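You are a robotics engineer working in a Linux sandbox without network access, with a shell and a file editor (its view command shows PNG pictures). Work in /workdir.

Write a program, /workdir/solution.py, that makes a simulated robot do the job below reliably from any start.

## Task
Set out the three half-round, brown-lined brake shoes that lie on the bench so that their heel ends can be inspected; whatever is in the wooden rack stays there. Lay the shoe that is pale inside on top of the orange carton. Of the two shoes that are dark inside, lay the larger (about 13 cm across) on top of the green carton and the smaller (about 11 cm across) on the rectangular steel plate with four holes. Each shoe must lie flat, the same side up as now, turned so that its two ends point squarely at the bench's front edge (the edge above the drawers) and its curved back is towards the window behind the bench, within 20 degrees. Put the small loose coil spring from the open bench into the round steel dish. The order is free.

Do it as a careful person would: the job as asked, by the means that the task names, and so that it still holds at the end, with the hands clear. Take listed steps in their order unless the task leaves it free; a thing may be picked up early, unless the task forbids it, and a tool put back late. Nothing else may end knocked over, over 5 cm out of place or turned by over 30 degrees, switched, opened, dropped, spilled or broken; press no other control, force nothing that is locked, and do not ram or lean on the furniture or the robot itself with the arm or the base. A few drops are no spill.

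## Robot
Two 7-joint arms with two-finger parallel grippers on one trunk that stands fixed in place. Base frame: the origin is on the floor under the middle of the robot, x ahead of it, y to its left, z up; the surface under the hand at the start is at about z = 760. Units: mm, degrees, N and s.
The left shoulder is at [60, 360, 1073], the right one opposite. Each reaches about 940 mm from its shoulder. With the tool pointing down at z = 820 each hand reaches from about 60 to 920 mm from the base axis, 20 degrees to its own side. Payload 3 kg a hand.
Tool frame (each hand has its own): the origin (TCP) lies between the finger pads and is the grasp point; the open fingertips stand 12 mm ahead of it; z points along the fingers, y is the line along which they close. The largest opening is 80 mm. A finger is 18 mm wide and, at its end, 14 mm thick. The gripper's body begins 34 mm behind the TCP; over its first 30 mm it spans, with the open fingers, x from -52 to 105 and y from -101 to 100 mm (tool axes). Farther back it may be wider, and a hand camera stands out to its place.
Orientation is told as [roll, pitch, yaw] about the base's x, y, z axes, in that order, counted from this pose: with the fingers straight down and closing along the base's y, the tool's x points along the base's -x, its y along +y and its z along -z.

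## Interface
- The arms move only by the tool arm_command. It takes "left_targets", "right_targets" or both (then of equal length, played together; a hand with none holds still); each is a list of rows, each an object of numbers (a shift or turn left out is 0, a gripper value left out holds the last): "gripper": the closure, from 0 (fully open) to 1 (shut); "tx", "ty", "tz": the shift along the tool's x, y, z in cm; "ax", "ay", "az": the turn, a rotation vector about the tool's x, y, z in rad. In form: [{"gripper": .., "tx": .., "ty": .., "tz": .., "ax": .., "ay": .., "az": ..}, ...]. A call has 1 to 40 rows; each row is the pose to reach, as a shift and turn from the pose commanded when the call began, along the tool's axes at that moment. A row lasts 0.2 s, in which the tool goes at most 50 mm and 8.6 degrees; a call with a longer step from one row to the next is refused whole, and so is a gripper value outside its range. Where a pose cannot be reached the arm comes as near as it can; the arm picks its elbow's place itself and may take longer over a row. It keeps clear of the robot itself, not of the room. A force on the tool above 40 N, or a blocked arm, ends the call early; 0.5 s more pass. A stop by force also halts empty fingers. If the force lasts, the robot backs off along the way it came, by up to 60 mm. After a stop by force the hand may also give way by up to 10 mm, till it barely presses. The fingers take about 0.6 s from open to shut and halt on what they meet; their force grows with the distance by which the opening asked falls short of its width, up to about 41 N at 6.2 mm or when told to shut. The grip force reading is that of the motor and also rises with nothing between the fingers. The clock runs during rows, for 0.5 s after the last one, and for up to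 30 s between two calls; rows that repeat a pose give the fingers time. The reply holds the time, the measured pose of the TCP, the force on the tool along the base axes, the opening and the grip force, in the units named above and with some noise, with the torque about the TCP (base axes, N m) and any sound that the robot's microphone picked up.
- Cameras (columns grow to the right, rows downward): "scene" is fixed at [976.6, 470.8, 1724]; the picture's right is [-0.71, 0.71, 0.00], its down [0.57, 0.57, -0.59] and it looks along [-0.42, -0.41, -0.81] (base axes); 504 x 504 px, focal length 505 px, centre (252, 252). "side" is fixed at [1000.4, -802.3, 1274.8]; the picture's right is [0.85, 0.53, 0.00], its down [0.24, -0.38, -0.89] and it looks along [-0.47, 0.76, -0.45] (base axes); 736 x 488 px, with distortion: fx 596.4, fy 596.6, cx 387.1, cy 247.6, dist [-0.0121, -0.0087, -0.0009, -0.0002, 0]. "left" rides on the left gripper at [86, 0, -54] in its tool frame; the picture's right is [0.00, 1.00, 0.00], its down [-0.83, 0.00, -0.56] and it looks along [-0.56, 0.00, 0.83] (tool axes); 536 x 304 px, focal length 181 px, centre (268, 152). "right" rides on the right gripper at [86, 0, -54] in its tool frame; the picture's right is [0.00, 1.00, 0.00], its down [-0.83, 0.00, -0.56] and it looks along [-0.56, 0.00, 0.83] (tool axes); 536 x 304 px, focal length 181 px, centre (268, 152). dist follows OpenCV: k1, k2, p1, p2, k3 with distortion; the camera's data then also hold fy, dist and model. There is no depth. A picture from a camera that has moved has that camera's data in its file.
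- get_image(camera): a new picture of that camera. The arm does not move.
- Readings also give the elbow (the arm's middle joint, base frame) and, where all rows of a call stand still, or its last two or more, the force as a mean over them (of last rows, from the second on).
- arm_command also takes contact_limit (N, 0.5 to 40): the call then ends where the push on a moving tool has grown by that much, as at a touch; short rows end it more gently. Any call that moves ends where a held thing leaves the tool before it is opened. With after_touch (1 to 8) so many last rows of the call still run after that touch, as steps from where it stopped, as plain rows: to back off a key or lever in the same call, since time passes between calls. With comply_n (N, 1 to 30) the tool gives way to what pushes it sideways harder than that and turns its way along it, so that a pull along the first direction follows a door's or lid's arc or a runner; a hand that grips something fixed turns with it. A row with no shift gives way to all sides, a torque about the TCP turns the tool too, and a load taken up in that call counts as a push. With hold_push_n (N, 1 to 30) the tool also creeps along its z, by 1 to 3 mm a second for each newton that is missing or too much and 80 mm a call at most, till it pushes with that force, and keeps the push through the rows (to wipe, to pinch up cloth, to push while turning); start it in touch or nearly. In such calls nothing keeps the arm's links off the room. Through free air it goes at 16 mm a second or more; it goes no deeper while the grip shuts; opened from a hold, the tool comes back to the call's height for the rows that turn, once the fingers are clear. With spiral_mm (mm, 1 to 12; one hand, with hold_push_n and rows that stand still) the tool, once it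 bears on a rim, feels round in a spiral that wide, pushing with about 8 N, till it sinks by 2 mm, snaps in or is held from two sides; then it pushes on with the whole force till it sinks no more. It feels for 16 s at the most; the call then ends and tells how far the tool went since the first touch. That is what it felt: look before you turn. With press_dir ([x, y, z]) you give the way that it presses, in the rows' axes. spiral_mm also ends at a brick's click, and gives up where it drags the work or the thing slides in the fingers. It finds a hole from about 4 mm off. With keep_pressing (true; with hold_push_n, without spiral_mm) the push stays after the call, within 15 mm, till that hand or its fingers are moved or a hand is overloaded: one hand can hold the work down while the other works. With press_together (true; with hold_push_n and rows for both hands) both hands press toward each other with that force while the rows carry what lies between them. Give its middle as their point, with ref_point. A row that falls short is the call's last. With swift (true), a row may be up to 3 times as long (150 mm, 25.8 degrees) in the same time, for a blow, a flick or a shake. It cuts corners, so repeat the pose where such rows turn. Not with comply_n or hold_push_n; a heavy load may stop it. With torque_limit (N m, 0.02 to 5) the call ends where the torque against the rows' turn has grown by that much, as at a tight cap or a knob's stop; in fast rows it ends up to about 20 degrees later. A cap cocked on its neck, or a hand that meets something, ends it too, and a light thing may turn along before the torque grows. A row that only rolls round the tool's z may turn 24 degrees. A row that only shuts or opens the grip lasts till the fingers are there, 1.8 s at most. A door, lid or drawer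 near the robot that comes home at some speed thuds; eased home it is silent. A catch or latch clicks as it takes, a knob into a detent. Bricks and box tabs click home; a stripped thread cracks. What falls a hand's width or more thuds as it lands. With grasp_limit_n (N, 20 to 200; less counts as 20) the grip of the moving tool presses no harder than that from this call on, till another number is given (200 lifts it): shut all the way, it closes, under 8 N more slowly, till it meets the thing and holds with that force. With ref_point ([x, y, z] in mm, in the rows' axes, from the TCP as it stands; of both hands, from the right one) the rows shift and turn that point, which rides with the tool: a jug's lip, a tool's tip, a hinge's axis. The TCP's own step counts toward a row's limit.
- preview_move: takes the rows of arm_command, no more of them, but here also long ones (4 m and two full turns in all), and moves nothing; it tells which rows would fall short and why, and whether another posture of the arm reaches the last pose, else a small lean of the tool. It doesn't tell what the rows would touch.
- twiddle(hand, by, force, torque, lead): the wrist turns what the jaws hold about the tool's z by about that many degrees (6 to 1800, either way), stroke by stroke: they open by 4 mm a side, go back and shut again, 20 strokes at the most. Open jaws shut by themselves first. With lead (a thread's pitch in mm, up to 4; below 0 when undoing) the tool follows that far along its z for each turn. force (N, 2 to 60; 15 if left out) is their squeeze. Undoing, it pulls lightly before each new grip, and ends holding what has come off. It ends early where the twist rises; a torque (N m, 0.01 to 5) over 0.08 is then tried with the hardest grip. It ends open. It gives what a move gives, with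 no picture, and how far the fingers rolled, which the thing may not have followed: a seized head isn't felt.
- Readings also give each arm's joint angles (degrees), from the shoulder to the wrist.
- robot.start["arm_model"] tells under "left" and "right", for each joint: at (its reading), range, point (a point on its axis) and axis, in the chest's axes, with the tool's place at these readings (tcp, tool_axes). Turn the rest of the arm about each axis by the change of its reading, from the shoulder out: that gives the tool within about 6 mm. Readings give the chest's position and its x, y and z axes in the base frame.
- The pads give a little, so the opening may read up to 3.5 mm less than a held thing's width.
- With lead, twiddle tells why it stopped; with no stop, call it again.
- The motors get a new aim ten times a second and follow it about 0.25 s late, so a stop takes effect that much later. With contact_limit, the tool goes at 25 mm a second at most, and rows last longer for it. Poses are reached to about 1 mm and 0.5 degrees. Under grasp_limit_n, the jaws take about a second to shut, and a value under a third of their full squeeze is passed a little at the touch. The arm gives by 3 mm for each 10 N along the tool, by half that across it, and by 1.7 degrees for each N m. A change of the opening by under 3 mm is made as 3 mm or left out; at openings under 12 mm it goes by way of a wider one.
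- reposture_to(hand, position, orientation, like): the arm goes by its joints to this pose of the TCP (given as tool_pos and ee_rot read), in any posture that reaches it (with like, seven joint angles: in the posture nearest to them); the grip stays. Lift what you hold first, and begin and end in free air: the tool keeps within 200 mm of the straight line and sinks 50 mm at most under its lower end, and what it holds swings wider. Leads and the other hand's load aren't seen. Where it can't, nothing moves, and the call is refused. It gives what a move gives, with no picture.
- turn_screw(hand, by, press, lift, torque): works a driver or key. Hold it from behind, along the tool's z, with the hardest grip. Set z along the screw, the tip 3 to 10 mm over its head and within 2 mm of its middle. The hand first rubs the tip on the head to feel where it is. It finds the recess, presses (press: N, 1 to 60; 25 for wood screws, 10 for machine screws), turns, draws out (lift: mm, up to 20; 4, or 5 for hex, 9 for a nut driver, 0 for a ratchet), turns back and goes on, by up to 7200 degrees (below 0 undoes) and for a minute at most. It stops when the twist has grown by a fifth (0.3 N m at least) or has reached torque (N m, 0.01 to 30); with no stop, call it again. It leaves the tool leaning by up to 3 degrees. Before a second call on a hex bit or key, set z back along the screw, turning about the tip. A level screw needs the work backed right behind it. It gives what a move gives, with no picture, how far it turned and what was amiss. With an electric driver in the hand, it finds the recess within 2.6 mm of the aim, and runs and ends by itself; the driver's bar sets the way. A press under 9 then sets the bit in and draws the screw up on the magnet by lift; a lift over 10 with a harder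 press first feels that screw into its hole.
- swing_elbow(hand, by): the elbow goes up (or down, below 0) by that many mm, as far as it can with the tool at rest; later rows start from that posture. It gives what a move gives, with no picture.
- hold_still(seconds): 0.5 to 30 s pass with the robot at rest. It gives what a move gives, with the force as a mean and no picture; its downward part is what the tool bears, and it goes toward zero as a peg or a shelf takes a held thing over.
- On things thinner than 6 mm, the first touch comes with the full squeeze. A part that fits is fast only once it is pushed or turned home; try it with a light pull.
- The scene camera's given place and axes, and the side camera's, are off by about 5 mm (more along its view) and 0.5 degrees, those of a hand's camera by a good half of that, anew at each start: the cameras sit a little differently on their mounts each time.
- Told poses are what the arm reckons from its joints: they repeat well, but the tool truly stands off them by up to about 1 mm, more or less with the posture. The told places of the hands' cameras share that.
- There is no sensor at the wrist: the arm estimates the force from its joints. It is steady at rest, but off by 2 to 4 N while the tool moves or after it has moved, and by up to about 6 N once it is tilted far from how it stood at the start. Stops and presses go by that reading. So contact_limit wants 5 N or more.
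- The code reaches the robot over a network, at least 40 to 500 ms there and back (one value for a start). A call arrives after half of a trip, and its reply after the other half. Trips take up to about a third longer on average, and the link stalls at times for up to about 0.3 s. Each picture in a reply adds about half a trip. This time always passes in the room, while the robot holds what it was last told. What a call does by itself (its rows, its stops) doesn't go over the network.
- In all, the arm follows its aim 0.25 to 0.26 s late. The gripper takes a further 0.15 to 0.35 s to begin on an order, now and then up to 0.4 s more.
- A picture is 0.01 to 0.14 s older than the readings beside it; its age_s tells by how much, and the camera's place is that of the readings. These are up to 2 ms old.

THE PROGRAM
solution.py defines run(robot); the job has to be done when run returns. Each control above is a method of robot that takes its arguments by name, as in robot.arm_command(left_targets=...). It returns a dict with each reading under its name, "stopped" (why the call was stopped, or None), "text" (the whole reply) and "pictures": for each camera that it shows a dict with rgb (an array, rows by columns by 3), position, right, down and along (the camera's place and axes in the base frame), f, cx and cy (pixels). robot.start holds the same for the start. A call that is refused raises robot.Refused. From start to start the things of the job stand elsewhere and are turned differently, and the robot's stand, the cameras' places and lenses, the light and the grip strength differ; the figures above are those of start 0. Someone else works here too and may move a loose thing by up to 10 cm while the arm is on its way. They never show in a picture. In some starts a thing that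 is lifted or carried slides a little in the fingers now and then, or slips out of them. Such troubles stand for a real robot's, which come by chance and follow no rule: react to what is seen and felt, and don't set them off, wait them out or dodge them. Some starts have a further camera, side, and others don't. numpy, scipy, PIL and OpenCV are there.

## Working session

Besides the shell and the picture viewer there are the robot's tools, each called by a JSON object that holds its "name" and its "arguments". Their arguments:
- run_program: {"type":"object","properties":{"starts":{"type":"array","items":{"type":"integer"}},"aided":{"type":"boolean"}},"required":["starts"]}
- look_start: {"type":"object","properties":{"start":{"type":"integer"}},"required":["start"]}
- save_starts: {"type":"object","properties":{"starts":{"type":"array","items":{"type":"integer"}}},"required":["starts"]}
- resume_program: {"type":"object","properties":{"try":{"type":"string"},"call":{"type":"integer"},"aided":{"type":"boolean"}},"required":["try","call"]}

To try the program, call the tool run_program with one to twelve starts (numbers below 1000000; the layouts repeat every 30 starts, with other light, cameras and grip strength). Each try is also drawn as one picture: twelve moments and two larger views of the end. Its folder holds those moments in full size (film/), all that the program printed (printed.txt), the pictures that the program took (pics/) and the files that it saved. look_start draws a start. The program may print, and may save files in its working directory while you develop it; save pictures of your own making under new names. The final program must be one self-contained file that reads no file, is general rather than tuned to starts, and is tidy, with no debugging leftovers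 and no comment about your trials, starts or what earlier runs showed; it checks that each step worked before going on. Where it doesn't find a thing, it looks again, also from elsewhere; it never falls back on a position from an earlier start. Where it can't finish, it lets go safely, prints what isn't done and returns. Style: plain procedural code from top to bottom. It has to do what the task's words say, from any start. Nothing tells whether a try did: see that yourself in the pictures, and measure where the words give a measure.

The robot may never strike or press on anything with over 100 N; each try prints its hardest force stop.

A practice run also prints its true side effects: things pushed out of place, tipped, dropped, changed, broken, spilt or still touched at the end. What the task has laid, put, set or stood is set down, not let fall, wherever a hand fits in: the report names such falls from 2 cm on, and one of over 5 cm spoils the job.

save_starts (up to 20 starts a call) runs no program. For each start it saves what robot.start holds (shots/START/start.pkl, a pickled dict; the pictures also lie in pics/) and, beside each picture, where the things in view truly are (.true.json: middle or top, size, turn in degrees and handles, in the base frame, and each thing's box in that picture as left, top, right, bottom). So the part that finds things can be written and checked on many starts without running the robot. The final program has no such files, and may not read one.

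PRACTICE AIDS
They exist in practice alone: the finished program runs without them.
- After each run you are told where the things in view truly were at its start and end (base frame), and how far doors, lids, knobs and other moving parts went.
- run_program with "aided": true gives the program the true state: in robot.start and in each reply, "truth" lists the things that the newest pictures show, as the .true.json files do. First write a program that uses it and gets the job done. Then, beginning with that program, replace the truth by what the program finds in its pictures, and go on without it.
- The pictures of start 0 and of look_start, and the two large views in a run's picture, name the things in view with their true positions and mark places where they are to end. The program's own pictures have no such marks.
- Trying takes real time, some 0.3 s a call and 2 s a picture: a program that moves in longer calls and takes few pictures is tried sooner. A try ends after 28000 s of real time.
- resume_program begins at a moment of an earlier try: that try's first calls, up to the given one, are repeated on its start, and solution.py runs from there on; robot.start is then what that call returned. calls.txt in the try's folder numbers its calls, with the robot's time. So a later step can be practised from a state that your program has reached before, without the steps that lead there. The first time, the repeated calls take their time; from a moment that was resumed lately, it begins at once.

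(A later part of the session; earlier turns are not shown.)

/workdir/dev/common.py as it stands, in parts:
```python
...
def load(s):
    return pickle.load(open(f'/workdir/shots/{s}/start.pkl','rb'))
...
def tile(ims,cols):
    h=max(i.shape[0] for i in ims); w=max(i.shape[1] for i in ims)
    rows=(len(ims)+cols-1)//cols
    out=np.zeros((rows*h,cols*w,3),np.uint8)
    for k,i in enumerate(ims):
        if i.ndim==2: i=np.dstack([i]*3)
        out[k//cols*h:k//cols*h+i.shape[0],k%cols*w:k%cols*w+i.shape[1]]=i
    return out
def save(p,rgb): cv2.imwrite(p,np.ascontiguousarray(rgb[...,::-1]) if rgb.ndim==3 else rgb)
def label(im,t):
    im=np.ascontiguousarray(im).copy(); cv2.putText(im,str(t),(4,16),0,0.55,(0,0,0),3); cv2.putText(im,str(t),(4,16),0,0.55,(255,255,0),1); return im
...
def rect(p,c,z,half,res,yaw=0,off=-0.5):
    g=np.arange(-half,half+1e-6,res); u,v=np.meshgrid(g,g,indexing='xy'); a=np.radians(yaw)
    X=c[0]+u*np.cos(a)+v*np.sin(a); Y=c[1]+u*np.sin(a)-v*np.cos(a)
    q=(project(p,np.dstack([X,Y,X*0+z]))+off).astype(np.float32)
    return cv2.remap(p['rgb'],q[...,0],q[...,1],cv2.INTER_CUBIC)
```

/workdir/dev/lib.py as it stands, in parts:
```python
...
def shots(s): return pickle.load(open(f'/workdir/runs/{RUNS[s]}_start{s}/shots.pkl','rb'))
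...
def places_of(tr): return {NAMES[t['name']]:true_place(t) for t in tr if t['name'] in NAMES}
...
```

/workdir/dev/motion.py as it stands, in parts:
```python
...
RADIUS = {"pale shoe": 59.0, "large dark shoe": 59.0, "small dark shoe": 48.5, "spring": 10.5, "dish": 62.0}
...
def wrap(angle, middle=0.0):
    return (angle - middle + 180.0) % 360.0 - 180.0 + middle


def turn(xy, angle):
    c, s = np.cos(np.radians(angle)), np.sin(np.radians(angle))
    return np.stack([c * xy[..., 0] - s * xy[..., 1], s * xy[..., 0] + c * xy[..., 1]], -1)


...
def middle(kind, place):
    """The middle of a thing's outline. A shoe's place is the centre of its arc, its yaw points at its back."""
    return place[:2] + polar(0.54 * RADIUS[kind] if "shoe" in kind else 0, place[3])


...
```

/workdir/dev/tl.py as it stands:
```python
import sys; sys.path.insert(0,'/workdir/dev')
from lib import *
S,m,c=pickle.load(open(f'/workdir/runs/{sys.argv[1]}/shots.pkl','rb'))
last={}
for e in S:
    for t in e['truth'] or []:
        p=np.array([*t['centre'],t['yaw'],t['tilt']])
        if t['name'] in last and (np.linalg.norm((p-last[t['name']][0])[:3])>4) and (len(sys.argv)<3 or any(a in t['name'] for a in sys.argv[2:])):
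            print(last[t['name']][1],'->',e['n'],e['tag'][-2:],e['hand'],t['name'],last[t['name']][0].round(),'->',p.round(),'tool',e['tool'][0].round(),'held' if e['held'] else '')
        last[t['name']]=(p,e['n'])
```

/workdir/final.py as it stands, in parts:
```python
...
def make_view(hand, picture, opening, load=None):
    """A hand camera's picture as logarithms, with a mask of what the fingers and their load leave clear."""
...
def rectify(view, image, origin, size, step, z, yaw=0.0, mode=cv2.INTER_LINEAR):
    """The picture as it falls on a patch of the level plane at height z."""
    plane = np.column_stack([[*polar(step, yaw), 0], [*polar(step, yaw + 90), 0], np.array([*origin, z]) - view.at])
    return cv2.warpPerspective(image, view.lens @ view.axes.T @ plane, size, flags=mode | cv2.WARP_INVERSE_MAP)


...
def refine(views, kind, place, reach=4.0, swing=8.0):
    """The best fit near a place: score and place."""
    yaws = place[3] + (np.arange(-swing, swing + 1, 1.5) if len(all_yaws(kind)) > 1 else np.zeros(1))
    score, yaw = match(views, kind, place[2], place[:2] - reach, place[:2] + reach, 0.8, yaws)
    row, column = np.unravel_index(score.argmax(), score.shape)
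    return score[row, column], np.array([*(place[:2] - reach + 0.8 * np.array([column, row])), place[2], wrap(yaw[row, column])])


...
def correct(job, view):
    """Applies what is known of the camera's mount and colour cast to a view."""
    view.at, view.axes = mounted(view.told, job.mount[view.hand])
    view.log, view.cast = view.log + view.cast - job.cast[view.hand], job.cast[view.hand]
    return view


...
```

```bash
cd /workdir && cut -c1-200 runs/008_start2/log.txt | grep -v "recheck.*True.*tilt 0.00" | head -120
```

```text
> survey n 0
 identify dish True [600 172 760 0.0] score (0.43 0.19) err [-1.0 1.6 0.0 0.0] tilt 0.00
 identify green carton True [602 -385 760 46] score (0.46 0.22) err [0.6 -1.2 0.0 0.0] tilt 0.00
 identify orange carton True [386 -323 760 106] score (0.59 0.33) err [0.6 -0.8 0.0 0.0] tilt 0.00
 identify plate True [790 148 760 170] score (0.73 0.30) err [-0.6 -0.4 0.0 0.0] tilt 0.00
 identify spring True [397 2.0 760 0.0] score (0.36 0.21) err [0.0 -1.0 0.0 0.0] tilt 0.00
 identify large dark shoe True [418 124 760 -119] score (0.69 0.57) err [-7.1 242 0.0 -106] tilt 0.00
 identify pale shoe True [426 -118 760 -12.0] score (0.69 0.57) err [6.4 -242 0.0 107] tilt 0.00
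 identify small dark shoe True [453 241 760 138] score (0.62 0.45) err [-0.7 0.6 0.0 -1.5] tilt 0.00
< survey [1.2 -2.8 2.4 0.1 -0.0 0.1] [0.8 2.0 5.6 -0.0 0.2 -0.1] -0.07 [418 124 760 -119] [419 124 760 -119 0.0]
> lay spring 30.00 n 119
 < plan (1.18 left [0.0 0.0 23 0.0 0.0] [600 172 764 0.0] True)
 > pick_up left spring [0.0 0.0 23 0.0 0.0] n 119
   > search left spring [397 2.0] n 123
    identify spring True [462 48 760 0.0] score (0.40 0.14) err [0.0 -1.2 0.0 0.0] tilt 0.00
   < search True
  recheck spring False [462 48 760 0.0] score (0.40 0.14) err [0.0 -1.2 0.0 0.0] tilt 0.00
 < pick_up False t 197.10 gap 80.00  [355 62 916 0.1 12.0] [-42 -24 86 143 40 56 13.5]
 < plan (1.51 left [0.0 0.0 23 300 0.0] [600 172 764 20.0] True)
 > pick_up left spring [0.0 0.0 23 300 0.0] n 134
 < pick_up True t 218.50 gap 19.20 (spring [-0.6 0.3 23 -60 0.1]) [463 49 783 -60 0.1] [-5.9 34 39 131 -46 29 9.4]
 > carry left [600 172 764 20.0] True n 141
 < carry [600 172 764 20.0] t 222.50 gap 18.80 (spring [-0.6 0.3 23 -60 0.1]) [600 172 825 -40 -0.2] [-19.3 34 38 121 -35 36 2.4]
  release at 0.10 gap 18.80 STOPPED
 < set_down True t 230.20 gap 44.00  [599 172 832 -40 0.2] [-19.0 32 38 121 -33 37 1.7]
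 > inspect spring left n 148
> lay large dark shoe 30.00 n 150
 < plan (1.56 right [46 -15.0 15.9 72 10.0] [569 -385 850 -0.1] True)
 > pick_up right large dark shoe [46 -15.0 15.9 72 10.0] n 151
 < pick_up True t 248.40 gap 22.00 (large dark shoe [44 -14.3 16.0 74 9.9]) [467 -146 776 57 9.9] [-10.5 30 35 135 -40 35 0.9]
 > carry right [569 -385 850 -0.1] True n 159
  STOP 160 t 250.80 stopped in row 2 (right hand): the held thing left the tool; the comma [466 -147 799] [-12.8 26 38 136 -36 37 -1.9] [-1.6 -1.1 0.1]
 < carry None t 250.80 gap 0.00 (large dark shoe [44 -14.3 16.0 74 9.9]) [466 -147 799 57 10.0] [-12.8 26 38 136 -36 37 -1.9]
 > search right large dark shoe [466 -147] n 161
  identify large dark shoe True [426 -124 760 -10.5] score (0.54 0.26) err [1.4 -1.2 0.0 1.5] tilt 0.00
 < search True
 < plan (1.28 right [48 0.0 15.9 90 10.0] [569 -385 850 -0.1] True)
 > pick_up right large dark shoe [48 0.0 15.9 90 10.0] n 171
 < pick_up True t 278.10 gap 22.00 (large dark shoe [46 0.2 15.3 94 10.0]) [472 -136 775 75 10.0] [-7.9 30 34 134 -45 35 -11.6]
 > carry right [569 -385 850 -0.1] True n 179
 < carry [569 -385 850 -0.1] t 283.90 gap 22.00 (large dark shoe [46 0.2 15.3 94 10.0]) [615 -385 902 94 9.8] [-38 19.1 38 125 -32 43 -72]
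  release at -0.30 gap 22.00 STOPPED
 < set_down True t 293.00 gap 44.00  [614 -385 909 95 9.8] [-38 18.0 38 125 -31 43 -73]
 > inspect large dark shoe right n 186
> lay pale shoe 30.00 n 188
 < plan (2.27 right [46 -15.0 14.5 -108 0.0] [353 -323 830 -0.1] True)
 > pick_up right pale shoe [46 -15.0 14.5 -108 0.0] n 188
 < pick_up True t 310.20 gap 22.80 (pale shoe [44 -15.9 14.1 257 0.3]) [385 89 774 135 0.3] [14.0 40 37 122 -46 33 -49]
 > carry right [353 -323 830 -0.1] True n 196
 < carry [353 -323 830 -0.1] t 320.80 gap 22.80 (pale shoe [44 -15.9 14.1 257 0.3]) [398 -339 881 -103 0.2] [-9.4 -13.0 15.0 167 8.2 26 101]
  release at -0.20 gap 22.40 STOPPED
 < set_down True t 329.90 gap 43.60  [397 -338 888 -103 0.6] [-8.9 -14.9 14.7 167 9.4 27 100]
 > inspect pale shoe right n 203
> lay small dark shoe 30.00 n 205
 < plan (1.51 left [36 -11.7 15.9 -108 10.0] [763 148 768 -0.1] True)
 > pick_up left small dark shoe [36 -11.7 15.9 -108 10.0] n 206
 < pick_up True t 348.60 gap 22.00 (small dark shoe [33 -16.8 16.3 -113 10.2]) [433 274 776 31 10.2] [-37 23 40 152 -25 21 56]
 > carry left [763 148 768 -0.1] True n 214
 < carry [763 148 768 -0.1] t 356.50 gap 21.60 (small dark shoe [33 -16.8 16.3 -113 10.2]) [796 131 821 -113 9.9] [-5.6 69 45 61 -56 69 -72]
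  release at 2.10 gap 21.60 STOPPED
 < set_down True t 364.80 gap 43.60  [796 131 831 -113 10.4] [-5.4 67 44 62 -55 69 -72]
 > inspect small dark shoe left n 221
> inspect small dark shoe n 223
> inspect pale shoe n 225
  CALL 227 reposture_to {'hand': 'left', 'position': [420.0, 520.0, 1060.0], 'orientation': [0, 0, 0], 'like': [-23.97028101895346, -26.306463873201363, 0.0, 147.11162146595896, 0.0038894855303076904,
> inspect large dark shoe n 229
  > search right green carton [602 -385] n 231
   identify green carton False None score (0.27 0.15) true [601 -384 760 46 0.0]
   identify green carton False None score (0.25 0.15) true [601 -384 760 46 0.0]
  < search False
 recheck green carton False None score (0.25 0.15) true [601 -384 760 46 0.0]
> inspect spring n 251
> survey n 254
 identify dish True [600 171 760 0.0] score (0.43 0.20) err [-1.0 0.8 0.0 0.0] tilt 0.00
 identify green carton True [602 -384 760 46] score (0.34 0.24) err [0.6 -0.4 0.0 0.0] tilt 0.00
 identify orange carton True [386 -323 760 106] score (0.59 0.33) err [0.6 -0.8 0.0 0.0] tilt 0.00
 identify plate True [791 148 760 170] score (0.59 0.25) err [0.2 -0.4 0.0 0.0] tilt 0.00
 identify spring True [599 172 764 0.0] score (0.26 0.21) err [0.0 -0.2 0.0 0.0] tilt 0.00
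 identify large dark shoe True [352 -323 830 -2.0] score (0.27 0.27) err [-214 60 -20.0 -7.0] tilt 0.00
 identify pale shoe True [567 -384 850 6.0] score (0.27 0.27) err [215 -62 20.0 10.0] tilt 0.00
 identify small dark shoe True [762 149 768 -3.5] score (0.39 0.27) err [0.4 0.6 0.0 1.5] tilt 0.00
< survey [1.1 -3.1 2.3 0.0 0.0 0.2] [0.8 2.0 5.6 -0.0 0.2 -0.1] -0.05 [352 -323 830 -2.0] [352 -322 830 -4.0 0.0]
> lay spring 30.00 n 373
> lay large dark shoe 30.00 n 373
> lay pale shoe 30.00 n 373
> lay small dark shoe 30.00 n 373
> inspect small dark shoe n 373
> inspect pale shoe n 375
> inspect large dark shoe n 378
  > search right green carton [602 -384] n 380
   identify green carton False None score (0.27 0.17) true [601 -384 760 46 0.0]
   identify green carton False None score (0.24 0.14) true [601 -384 760 46 0.0]
  < search False
 recheck green carton False None score (0.24 0.14) true [601 -384 760 46 0.0]
> inspect spring n 400
> survey n 403
  CALL 454 reposture_to {'hand': 'right', 'position': [420.0, -520.0, 1060.0], 'orientation': [0, 0, 0], 'like': [-23.95022372249524, -26.289549984387893, 0.0, 147.1014161355829, -0.003421233377635742
  CALL 524 reposture_to {'hand': 'left', 'position': [420.0, 520.0, 1060.0], 'orientation': [0, 0, 0], 'like': [-23.97028101895346, -26.306463873201363, 0.0, 147.11162146595896, 0.0038894855303076904,
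 identify dish True [600 171 760 0.0] score (0.45 0.19) err [-1.0 0.8 0.0 0.0] tilt 0.00
 identify green carton True [602 -385 760 46] score (0.34 0.22) err [0.6 -1.2 0.0 0.0] tilt 0.00
 identify orange carton True [386 -322 760 106] score (0.58 0.32) err [0.6 0.0 0.0 0.0] tilt 0.00
 identify plate True [791 148 760 170] score (0.58 0.27) err [0.2 -0.4 0.0 0.0] tilt 0.00
 identify spring True [599 172 764 0.0] score (0.25 0.23) err [0.0 -0.4 0.0 0.0] tilt 0.00
 identify large dark shoe True [353 -323 830 -2.0] score (0.27 0.26) err [-214 60 -20.0 -7.0] tilt 0.00
 identify pale shoe True [567 -384 850 7.5] score (0.27 0.27) err [215 -62 20.0 11.5] tilt 0.00
 identify small dark shoe True [763 148 768 -8.0] score (0.36 0.27) err [1.2 -0.2 0.0 -3.0] tilt 0.00
< survey [1.2 -3.2 2.8 0.0 -0.0 0.2] [0.6 1.9 6.1 -0.0 0.2 -0.1] -0.10 [353 -323 830 -2.0] [352 -322 830 -4.0 0.0]
> lay spring 120.00 n 524
> lay large dark shoe 120.00 n 524
> lay pale shoe 120.00 n 524
> lay small dark shoe 120.00 n 524
> inspect small dark shoe n 524
> inspect pale shoe n 526
> inspect large dark shoe n 529
  > search right green carton [602 -385] n 531
   identify green carton False None score (0.23 0.14) true [601 -384 760 46 0.0]
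   identify green carton False None score (0.21 0.12) true [601 -384 760 46 0.0]
  < search False
 recheck green carton False None score (0.21 0.12) true [601 -384 760 46 0.0]
> inspect spring n 551
```

```bash
cd /workdir && sed -i "s/t\['yaw'\],t\['tilt'\]/t.get('yaw',0),t.get('tilt',0)/" dev/tl.py && sed -i "s/\*t\['centre'\]/*t.get('centre',t.get('top',[0,0,0]))/" dev/tl.py && python3 dev/tl.py 008_start7 | cut -c1-200 | head -40
```

```text
123 -> 131 ['lay', 'search'] left clutch spring [471. 375. 777.  -9.   0.] -> [670. 361. 770. 164.  90.] tool [692. 348. 909.] 
123 -> 131 ['lay', 'search'] left steel parts dish [779. 335. 773.  85.   0.] -> [729. 326. 773.  84.   0.] tool [692. 348. 909.] 
154 -> 158 ['lay', 'pick_up'] right oily iron brake shoe [608.  66. 772. -50.   0.] -> [611.  70. 773. -44.   0.] tool [573.  93. 774.] 
158 -> 161 ['lay', 'carry'] right oily iron brake shoe [611.  70. 773. -44.   0.] -> [ 814. -328.  899.  -99.    0.] tool [ 811. -283.  901.] held
161 -> 167 ['lay', 'inspect'] right oily iron brake shoe [ 814. -328.  899.  -99.    0.] -> [ 816. -327.  862.  -99.    0.] tool [ 819. -324.  976.] 
175 -> 179 ['lay', 'carry'] right large aluminium brake shoe [ 627.  207.  772. -137.    0.] -> [ 531. -379.  881.  -94.    0.] tool [ 547. -377.  884.] held
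179 -> 185 ['lay', 'inspect'] right large aluminium brake shoe [ 531. -379.  881.  -94.    0.] -> [ 531. -380.  842.  -94.    0.] tool [ 532. -381.  956.] 
215 -> 218 ['lay', 'carry'] left small iron brake shoe [588. 430. 773. 122.   0.] -> [812. 187. 818. -84.   0.] tool [825. 185. 822.] held
218 -> 224 ['lay', 'inspect'] left small iron brake shoe [812. 187. 818. -84.   0.] -> [812. 186. 780. -84.   0.] tool [812. 207. 891.] 
362 -> 368 ['lay', 'carry'] left clutch spring [670. 361. 770. 164.  90.] -> [725. 329. 811.  52.  91.] tool [729. 324. 819.] held
362 -> 368 ['lay', 'carry'] left steel parts dish [729. 326. 773.  84.   0.] -> [687. 282. 796. -14.  21.] tool [729. 324. 819.] held
368 -> 370 ['recheck', 'search'] left clutch spring [725. 329. 811.  52.  91.] -> [723. 333. 894.  60.  65.] tool [724. 330. 903.] held
368 -> 370 ['recheck', 'search'] left steel parts dish [687. 282. 796. -14.  21.] -> [690. 282. 880. -10.  30.] tool [724. 330. 903.] held
370 -> 372 ['recheck', 'search'] left clutch spring [723. 333. 894.  60.  65.] -> [663. 273. 892.  60.  66.] tool [663. 271. 902.] held
370 -> 372 ['recheck', 'search'] left steel parts dish [690. 282. 880. -10.  30.] -> [629. 223. 878. -10.  30.] tool [663. 271. 902.] held
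372 -> 374 ['recheck', 'search'] left clutch spring [663. 273. 892.  60.  66.] -> [783. 272. 893.  60.  65.] tool [784. 270. 902.] held
372 -> 374 ['recheck', 'search'] left steel parts dish [629. 223. 878. -10.  30.] -> [749. 221. 879. -10.  30.] tool [784. 270. 902.] held
374 -> 376 ['recheck', 'search'] left clutch spring [783. 272. 893.  60.  65.] -> [783. 393. 893.  60.  65.] tool [784. 390. 903.] held
374 -> 376 ['recheck', 'search'] left steel parts dish [749. 221. 879. -10.  30.] -> [750. 342. 880. -10.  30.] tool [784. 390. 903.] held
376 -> 378 ['recheck', 'search'] left clutch spring [783. 393. 893.  60.  65.] -> [663. 393. 893.  60.  66.] tool [664. 390. 902.] held
376 -> 378 ['recheck', 'search'] left steel parts dish [750. 342. 880. -10.  30.] -> [629. 342. 880. -10.  30.] tool [664. 390. 902.] held
378 -> 380 ['recheck', 'search'] left clutch spring [663. 393. 893.  60.  66.] -> [723. 332. 894.  60.  66.] tool [723. 330. 904.] held
378 -> 380 ['recheck', 'search'] left steel parts dish [629. 342. 880. -10.  30.] -> [689. 282. 880. -10.  30.] tool [723. 330. 904.] held
380 -> 382 ['recheck', 'search'] left clutch spring [723. 332. 894.  60.  66.] -> [573. 183. 892.  60.  66.] tool [574. 181. 902.] held
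380 -> 382 ['recheck', 'search'] left steel parts dish [689. 282. 880. -10.  30.] -> [539. 133. 879. -11.  29.] tool [574. 181. 902.] held
382 -> 384 ['recheck', 'search'] left clutch spring [573. 183. 892.  60.  66.] -> [851. 149. 886. -49.  91.] tool [845. 146. 894.] held
382 -> 384 ['recheck', 'search'] left steel parts dish [539. 133. 879. -11.  29.] -> [ 813.  195.  871. -114.   22.] tool [845. 146. 894.] held
384 -> 386 ['recheck', 'search'] left clutch spring [851. 149. 886. -49.  91.] -> [870. 465. 893. -44.  78.] tool [866. 463. 902.] held
384 -> 386 ['recheck', 'search'] left steel parts dish [ 813.  195.  871. -114.   22.] -> [ 829.  509.  878. -114.   23.] tool [866. 463. 902.] held
384 -> 386 ['recheck', 'search'] left short black screwdriver [869. 464. 771.  21.  23.] -> [891. 541. 771. -21.  23.] tool [866. 463. 902.] held
382 -> 386 ['recheck', 'search'] left dark oily rag [786. 547. 770.   0.   0.] -> [796. 635. 768.   0.   0.] tool [866. 463. 902.] held
308 -> 386 ['recheck', 'search'] left crumpled oily paper [832. 739. 769.   0.   0.] -> [831. 748. 769.   0.   0.] tool [866. 463. 902.] held
386 -> 388 ['recheck', 'search'] left clutch spring [870. 465. 893. -44.  78.] -> [588. 481. 893. -41.  66.] tool [586. 481. 903.] held
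386 -> 388 ['recheck', 'search'] left steel parts dish [ 829.  509.  878. -114.   23.] -> [ 545.  524.  880. -112.   28.] tool [586. 481. 903.] held
388 -> 397 ['lay', 'inspect'] left clutch spring [588. 481. 893. -41.  66.] -> [592. 393. 770. -50.  90.] tool [590. 391. 882.] 
388 -> 397 ['lay', 'inspect'] left steel parts dish [ 545.  524.  880. -112.   28.] -> [ 550.  445.  773. -114.    0.] tool [590. 391. 882.] 
529 -> 535 ['lay', 'carry'] left clutch spring [592. 393. 770. -50.  90.] -> [551. 440. 811. -70.  90.] tool [553. 442. 818.] held
529 -> 535 ['lay', 'carry'] left steel parts dish [ 550.  445.  773. -114.    0.] -> [ 531.  497.  794. -136.   23.] tool [553. 442. 818.] held
535 -> 537 ['recheck', 'search'] left clutch spring [551. 440. 811. -70.  90.] -> [542. 437. 895. -70.  90.] tool [543. 440. 902.] held
535 -> 537 ['recheck', 'search'] left steel parts dish [ 531.  497.  794. -136.   23.] -> [ 522.  494.  880. -136.   23.] tool [543. 440. 902.] held
```

```bash
cd /workdir && cat > dev/fs.py <<'E'
import sys; sys.path.insert(0,'/workdir/dev')
from lib import *
for d in sorted(glob.glob('/workdir/runs/*')):
    try: S=pickle.load(open(d+'/shots.pkl','rb'))
    except Exception as e: continue
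    if isinstance(S,tuple): S=S[0]
    L=[(e['n'] if 'n' in e else k) for k,e in enumerate(S) for t in (e['truth'] or []) if t['name']=='clutch spring' and t.get('tilt',0)>60 and not e.get('held')]
    if L: print(d,len(L),L[:30])
E
python3 dev/fs.py
cat > dev/v.py <<'E'
import sys; sys.path.insert(0,'/workdir/dev')
from lib import *
S,m,c=pickle.load(open(f'/workdir/runs/008_start7/shots.pkl','rb'))
ims=[]
for e in S:
    if 129<=e['n']<=140 or e['n'] in (360,362,365) or 565<=e['n']<=574:
        t=[t for t in e['truth'] if t['name']=='clutch spring']
        if not t: continue
        ims.append(label(rect(e['pic'],t[0]['centre'],775,60,0.5),e['n']))
save('/tmp/a.png',tile(ims,5))
E
python3 dev/v.py
```

```text
/workdir/runs/005_start1 36 [34, 35, 36, 37, 38, 39, 40, 41, 42, 43, 44, 45, 46, 47, 48, 49, 50, 51, 52, 53, 54, 55, 56, 57, 58, 59, 60, 61, 62, 63]
/workdir/runs/005_start6 67 [41, 42, 43, 44, 45, 46, 47, 48, 49, 50, 51, 52, 53, 54, 55, 56, 57, 58, 59, 60, 61, 62, 63, 64, 65, 66, 67, 68, 69, 70]
/workdir/runs/008_start7 169 [131, 133, 135, 137, 139, 141, 143, 145, 147, 149, 152, 154, 158, 167, 169, 171, 175, 185, 188, 190, 194, 199, 201, 203, 205, 207, 209, 211, 215, 224]
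```

View /tmp/a.png

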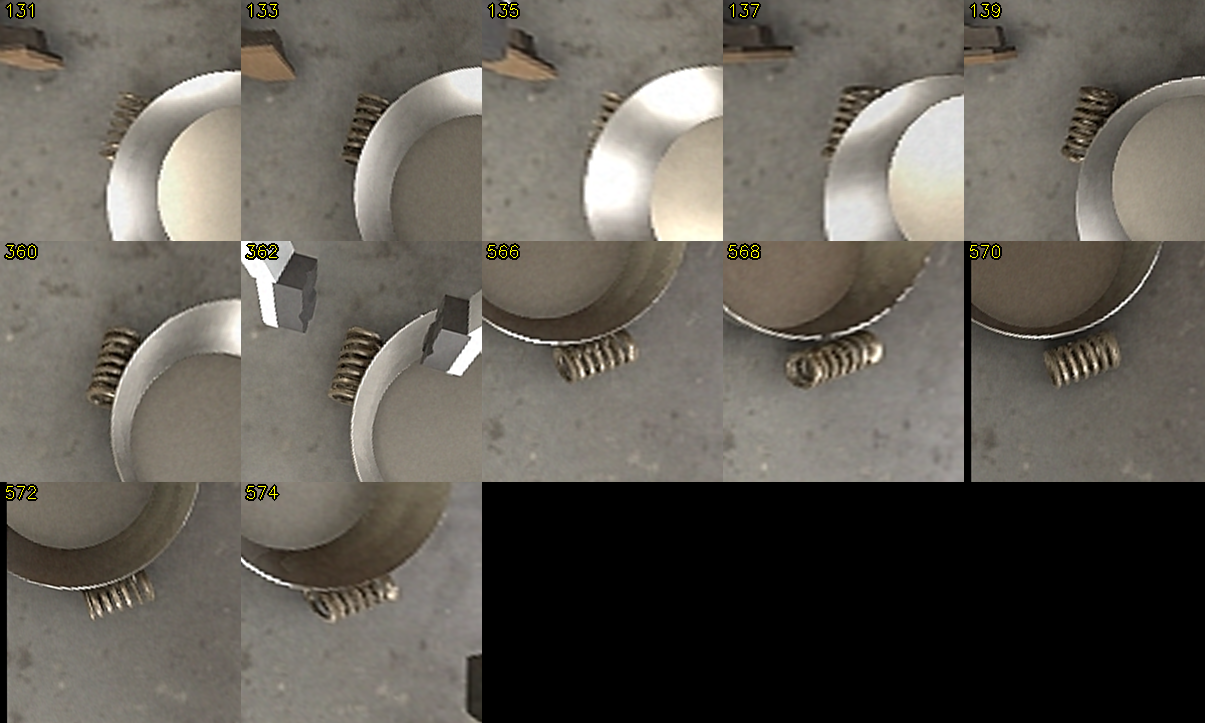

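```bash
cd /workdir && grep -h "< pick_up True" runs/00[78]*/log.txt | sed -E 's/.*gap ([0-9.]+) \(([a-z ]+) \[.*/\2 \1/' | sort | awk '{k=$1" "$2; a[k=($2~/^[0-9]/)?$1:k]=a[($2~/^[0-9]/)?$1:$1" "$2]" "$NF} END{for(k in a) print k":"a[k]}'
cat > dev/yaw.py <<'E'
import sys; sys.path.insert(0,'/workdir/dev')
from lib import *
from types import SimpleNamespace
# cache single views of shoes with truth
out=[]
for d in sorted(glob.glob('/workdir/runs/00[78]*')):
    S,m,c=pickle.load(open(d+'/shots.pkl','rb')); job=SimpleNamespace(mount=m,cast=c)
    ctx=None; k=0
    for e in S:
        if e['tag'][-1] not in('pick_up','inspect'): continue
        P=places_of(e['truth'])
        tool=e['tool'][0]
        cand=[(np.hypot(*(middle(kk,p)-tool[:2])),kk) for kk,p in P.items() if 'shoe' in kk]
        if not cand: continue
        dist,kk=min(cand)
        if dist>70: continue
        if 'spring' in P and np.hypot(*(P['spring'][:2]-tool[:2]))<dist: continue
        closed=e['gap']<30
        stage='closed' if closed else 'hover' if e['gap']<60 and e['tag'][-1]=='pick_up' else 'far'
        out.append((d[-10:],e['n'],stage,kk,P[kk],correct(job,make_view(e['hand'],e['pic'],None if closed else e['gap']))))
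pickle.dump(out,open('/tmp/yaw.pkl','wb')); print(len(out))
E
python3 dev/yaw.py
cat > dev/yaw2.py <<'E'
import sys; sys.path.insert(0,'/workdir/dev')
from lib import *
out=pickle.load(open('/tmp/yaw.pkl','rb'))
def test():
    R={}
    for d,n,stage,k,p,v in out:
        s,f=refine([v],k,p+[1,-1,0,0.7],4,18); R.setdefault(stage,[]).append((wrap(f[3]-p[3]),s))
    for st,r in R.items():
        r=np.array(r); print(st,len(r),'rms %.1f'%np.sqrt((r[:,0]**2).mean()),'max',np.sort(abs(r[:,0]))[-4:].round(),'score min %.2f med %.2f'%(r[:,1].min(),np.median(r[:,1])))
if __name__=='__main__':
    test()
    ims=[]
    for d,n,stage,k,p,v in out[3:60:3]:
        im=rectify(v,np.uint8(np.clip(np.exp(v.log+v.cast)-12,0,255)),p[:2]-turn(np.array([25.,70]),p[3]),(200,280),0.5,p[2]+25,p[3])
        ims.append(label(im,stage))
    save('/tmp/a.png',tile(ims,7))
E
python3 dev/yaw2.py
```

```text
small dark: 20.70 20.70 20.80 20.80 21.00 21.00 21.10 22.00 22.60
pale shoe: 21.80 21.90 22.00 22.00 22.10 22.30 22.80
large dark: 22.00 22.00 22.00 22.00 22.00 22.00 22.10 22.60 22.90 23.20
fallen spring: 24.90 24.90
spring: 18.90 19.20 19.20 19.90 20.20 20.20 20.30
145
far 93 rms 2.6 max [5. 5. 5. 7.] score min 0.48 med 0.63
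hover 26 rms 4.3 max [7. 7. 7. 8.] score min 0.43 med 0.63
closed 26 rms 4.5 max [7. 7. 7. 8.] score min 0.41 med 0.59
```

View /tmp/a.png

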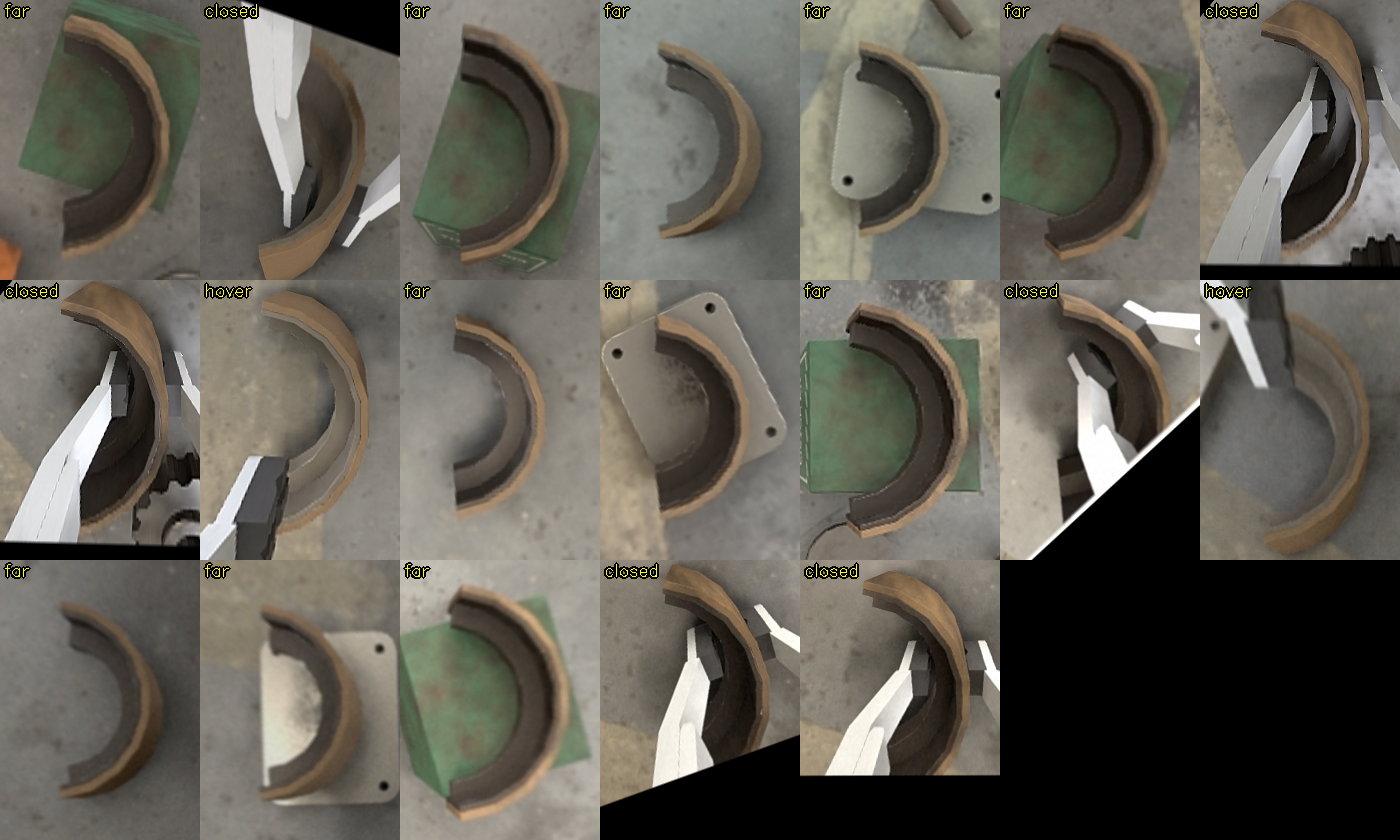

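```bash
cd /workdir && cat > dev/yaw3.py <<'E'
import sys; sys.path.insert(0,'/workdir/dev')
import lib
from yaw2 import *
old=lib.template
def ends(r0,r1,ang):
    r=np.arange(r0,r1+0.01,0.5)
    return np.hstack([[r*np.exp(1j*np.radians(s*ang)), 0*r+np.exp(1j*np.radians(s*(ang+90)))] for s in (1,-1)])
def mk(ang,w1,w2,w3,h3=14):
    def t(kind):
        R=RADIUS[kind]; P=old(kind)
        if w1: P.append(('red slope',25.0,ends(R-4,R-1,ang),-w1))
        if w2: P.append(('edge',25.0,ends(R-7,R-1,ang),w2))
        if w3: P.append(('edge',h3,ends(R-19,R-9,ang),w3))
        return P
    return t
for a in [(81,0,0,0),(81,.05,0,0),(79,.05,0,0),(83,.05,0,0),(81,0,.05,0),(79,0,.05,0),(83,0,.05,0),(81,0,0,.05),(79,0,0,.05),(77,0,0,.05),(81,.05,.05,.05)]:
    lib.template=mk(*a); print(a); test()
E
python3 dev/yaw3.py | paste - - - - | sed 's/score min/s/g' | cut -c1-260
```

```text
(81, 0, 0, 0)	far 93 rms 2.6 max [5. 5. 5. 7.] s 0.48 med 0.63	hover 26 rms 4.3 max [7. 7. 7. 8.] s 0.43 med 0.63	closed 26 rms 4.5 max [7. 7. 7. 8.] s 0.41 med 0.59
(81, 0.05, 0, 0)	far 93 rms 3.9 max [5. 7. 7. 8.] s 0.48 med 0.64	hover 26 rms 4.4 max [5. 5. 5. 8.] s 0.45 med 0.65	closed 26 rms 5.1 max [7. 7. 8. 8.] s 0.43 med 0.60
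(79, 0.05, 0, 0)	far 93 rms 4.5 max [ 7.  8. 10. 11.] s 0.48 med 0.63	hover 26 rms 6.0 max [7. 7. 8. 8.] s 0.45 med 0.64	closed 26 rms 6.6 max [ 8.  8. 10. 10.] s 0.43 med 0.60
(83, 0.05, 0, 0)	far 93 rms 3.2 max [ 7.  7.  7. 11.] s 0.48 med 0.64	hover 26 rms 3.2 max [4. 5. 5. 8.] s 0.45 med 0.65	closed 26 rms 4.7 max [ 4.  5.  7. 19.] s 0.43 med 0.61
(81, 0, 0.05, 0)	far 93 rms 4.2 max [ 5.  7.  8. 10.] s 0.46 med 0.62	hover 26 rms 5.5 max [ 7.  7.  7. 13.] s 0.44 med 0.64	closed 26 rms 6.2 max [ 7.  8.  8. 16.] s 0.43 med 0.60
(79, 0, 0.05, 0)	far 93 rms 4.9 max [ 7.  8. 10. 11.] s 0.45 med 0.61	hover 26 rms 7.0 max [ 8.  8.  8. 16.] s 0.44 med 0.63	closed 26 rms 7.4 max [ 8. 10. 10. 17.] s 0.43 med 0.59
(83, 0, 0.05, 0)	far 93 rms 3.2 max [7. 7. 7. 8.] s 0.46 med 0.62	hover 26 rms 4.3 max [ 5.  5.  8. 11.] s 0.44 med 0.64	closed 26 rms 4.8 max [ 5.  7. 13. 13.] s 0.43 med 0.60
(81, 0, 0, 0.05)	far 93 rms 4.5 max [7. 8. 8. 8.] s 0.47 med 0.63	hover 26 rms 6.1 max [ 8. 10. 10. 10.] s 0.44 med 0.64	closed 26 rms 7.5 max [10. 10. 16. 17.] s 0.42 med 0.59
(79, 0, 0, 0.05)	far 93 rms 5.5 max [ 8. 10. 10. 11.] s 0.47 med 0.62	hover 26 rms 7.4 max [10. 10. 11. 11.] s 0.43 med 0.64	closed 26 rms 7.2 max [11. 11. 14. 16.] s 0.43 med 0.58
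(77, 0, 0, 0.05)	far 93 rms 4.4 max [10. 11. 11. 11.] s 0.46 med 0.62	hover 26 rms 8.0 max [11. 11. 11. 11.] s 0.44 med 0.63	closed 26 rms 6.0 max [11. 11. 13. 13.] s 0.43 med 0.58
(81, 0.05, 0.05, 0.05)	far 93 rms 4.9 max [8. 8. 8. 8.] s 0.46 med 0.63	hover 26 rms 5.5 max [ 7.  7.  7. 13.] s 0.47 med 0.66	closed 26 rms 5.9 max [ 7.  8.  8. 16.] s 0.44 med 0.61
```

```bash
cd /workdir && cat > dev/yaw3.py <<'E'
import sys; sys.path.insert(0,'/workdir/dev')
import lib
from yaw2 import *
old=lib.template
def ends(r0,r1,ang):
    r=np.arange(r0,r1+0.01,0.5)
    return np.hstack([[r*np.exp(1j*np.radians(s*ang)), 0*r+np.exp(1j*np.radians(s*(ang+90)))] for s in (1,-1)])
def mk(ang,w1,w2,w3,h3=14):
    lib.SHOE_ARC=ang
    def t(kind):
        R=RADIUS[kind]; P=old(kind)
        if w1: P.append(('red slope',25.0,ends(R-4,R-1,ang),-w1))
        if w2: P.append(('edge',25.0,ends(R-7,R-1,ang),w2))
        if w3: P.append(('edge',h3,ends(R-19,R-9,ang),w3))
        return P
    return t
for a in [(83,0,0,0),(85,0,0,0),(84,.04,0,0),(85,.04,0,0),(86,.04,0,0),(85,0,.04,0),(86,0,.04,0),(85,0,0,.04),(85,.03,.03,.03)]:
    lib.template=mk(*a); print(a); test()
E
python3 dev/yaw3.py | paste - - - - | sed 's/score min/s/g' | cut -c1-260
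```

```text
(83, 0, 0, 0)	far 93 rms 2.0 max [4. 4. 8. 8.] s 0.48 med 0.63	hover 26 rms 2.8 max [4. 4. 4. 8.] s 0.43 med 0.63	closed 26 rms 2.3 max [4. 4. 4. 5.] s 0.41 med 0.58
(85, 0, 0, 0)	far 93 rms 1.8 max [5. 5. 5. 7.] s 0.48 med 0.63	hover 26 rms 2.0 max [2. 4. 4. 7.] s 0.42 med 0.62	closed 26 rms 1.9 max [2. 2. 4. 7.] s 0.41 med 0.57
(84, 0.04, 0, 0)	far 93 rms 2.0 max [5. 5. 7. 7.] s 0.49 med 0.64	hover 26 rms 1.8 max [2. 4. 4. 4.] s 0.44 med 0.64	closed 26 rms 2.5 max [4. 4. 5. 7.] s 0.42 med 0.59
(85, 0.04, 0, 0)	far 93 rms 2.0 max [5. 5. 7. 7.] s 0.49 med 0.64	hover 26 rms 2.0 max [2. 2. 4. 8.] s 0.44 med 0.63	closed 26 rms 3.3 max [ 2.  2.  4. 16.] s 0.42 med 0.58
(86, 0.04, 0, 0)	far 93 rms 1.8 max [5. 5. 5. 5.] s 0.50 med 0.64	hover 26 rms 1.9 max [2. 2. 2. 8.] s 0.43 med 0.63	closed 26 rms 3.2 max [ 2.  2.  2. 16.] s 0.42 med 0.58
(85, 0, 0.04, 0)	far 93 rms 1.1 max [2. 4. 4. 4.] s 0.47 med 0.63	hover 26 rms 2.0 max [2. 2. 2. 8.] s 0.43 med 0.62	closed 26 rms 3.8 max [ 5.  8. 11. 11.] s 0.42 med 0.58
(86, 0, 0.04, 0)	far 93 rms 1.1 max [2. 2. 2. 4.] s 0.48 med 0.63	hover 26 rms 2.0 max [2. 2. 4. 8.] s 0.43 med 0.62	closed 26 rms 3.1 max [ 2.  5. 10. 10.] s 0.42 med 0.58
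(85, 0, 0, 0.04)	far 93 rms 1.3 max [4. 4. 4. 4.] s 0.49 med 0.63	hover 26 rms 2.8 max [4. 5. 5. 7.] s 0.43 med 0.62	closed 26 rms 3.8 max [ 4.  7. 10. 11.] s 0.43 med 0.57
(85, 0.03, 0.03, 0.03)	far 93 rms 1.3 max [4. 4. 4. 4.] s 0.49 med 0.64	hover 26 rms 2.1 max [2. 2. 2. 8.] s 0.44 med 0.64	closed 26 rms 2.6 max [ 2.  2.  4. 11.] s 0.44 med 0.58
```

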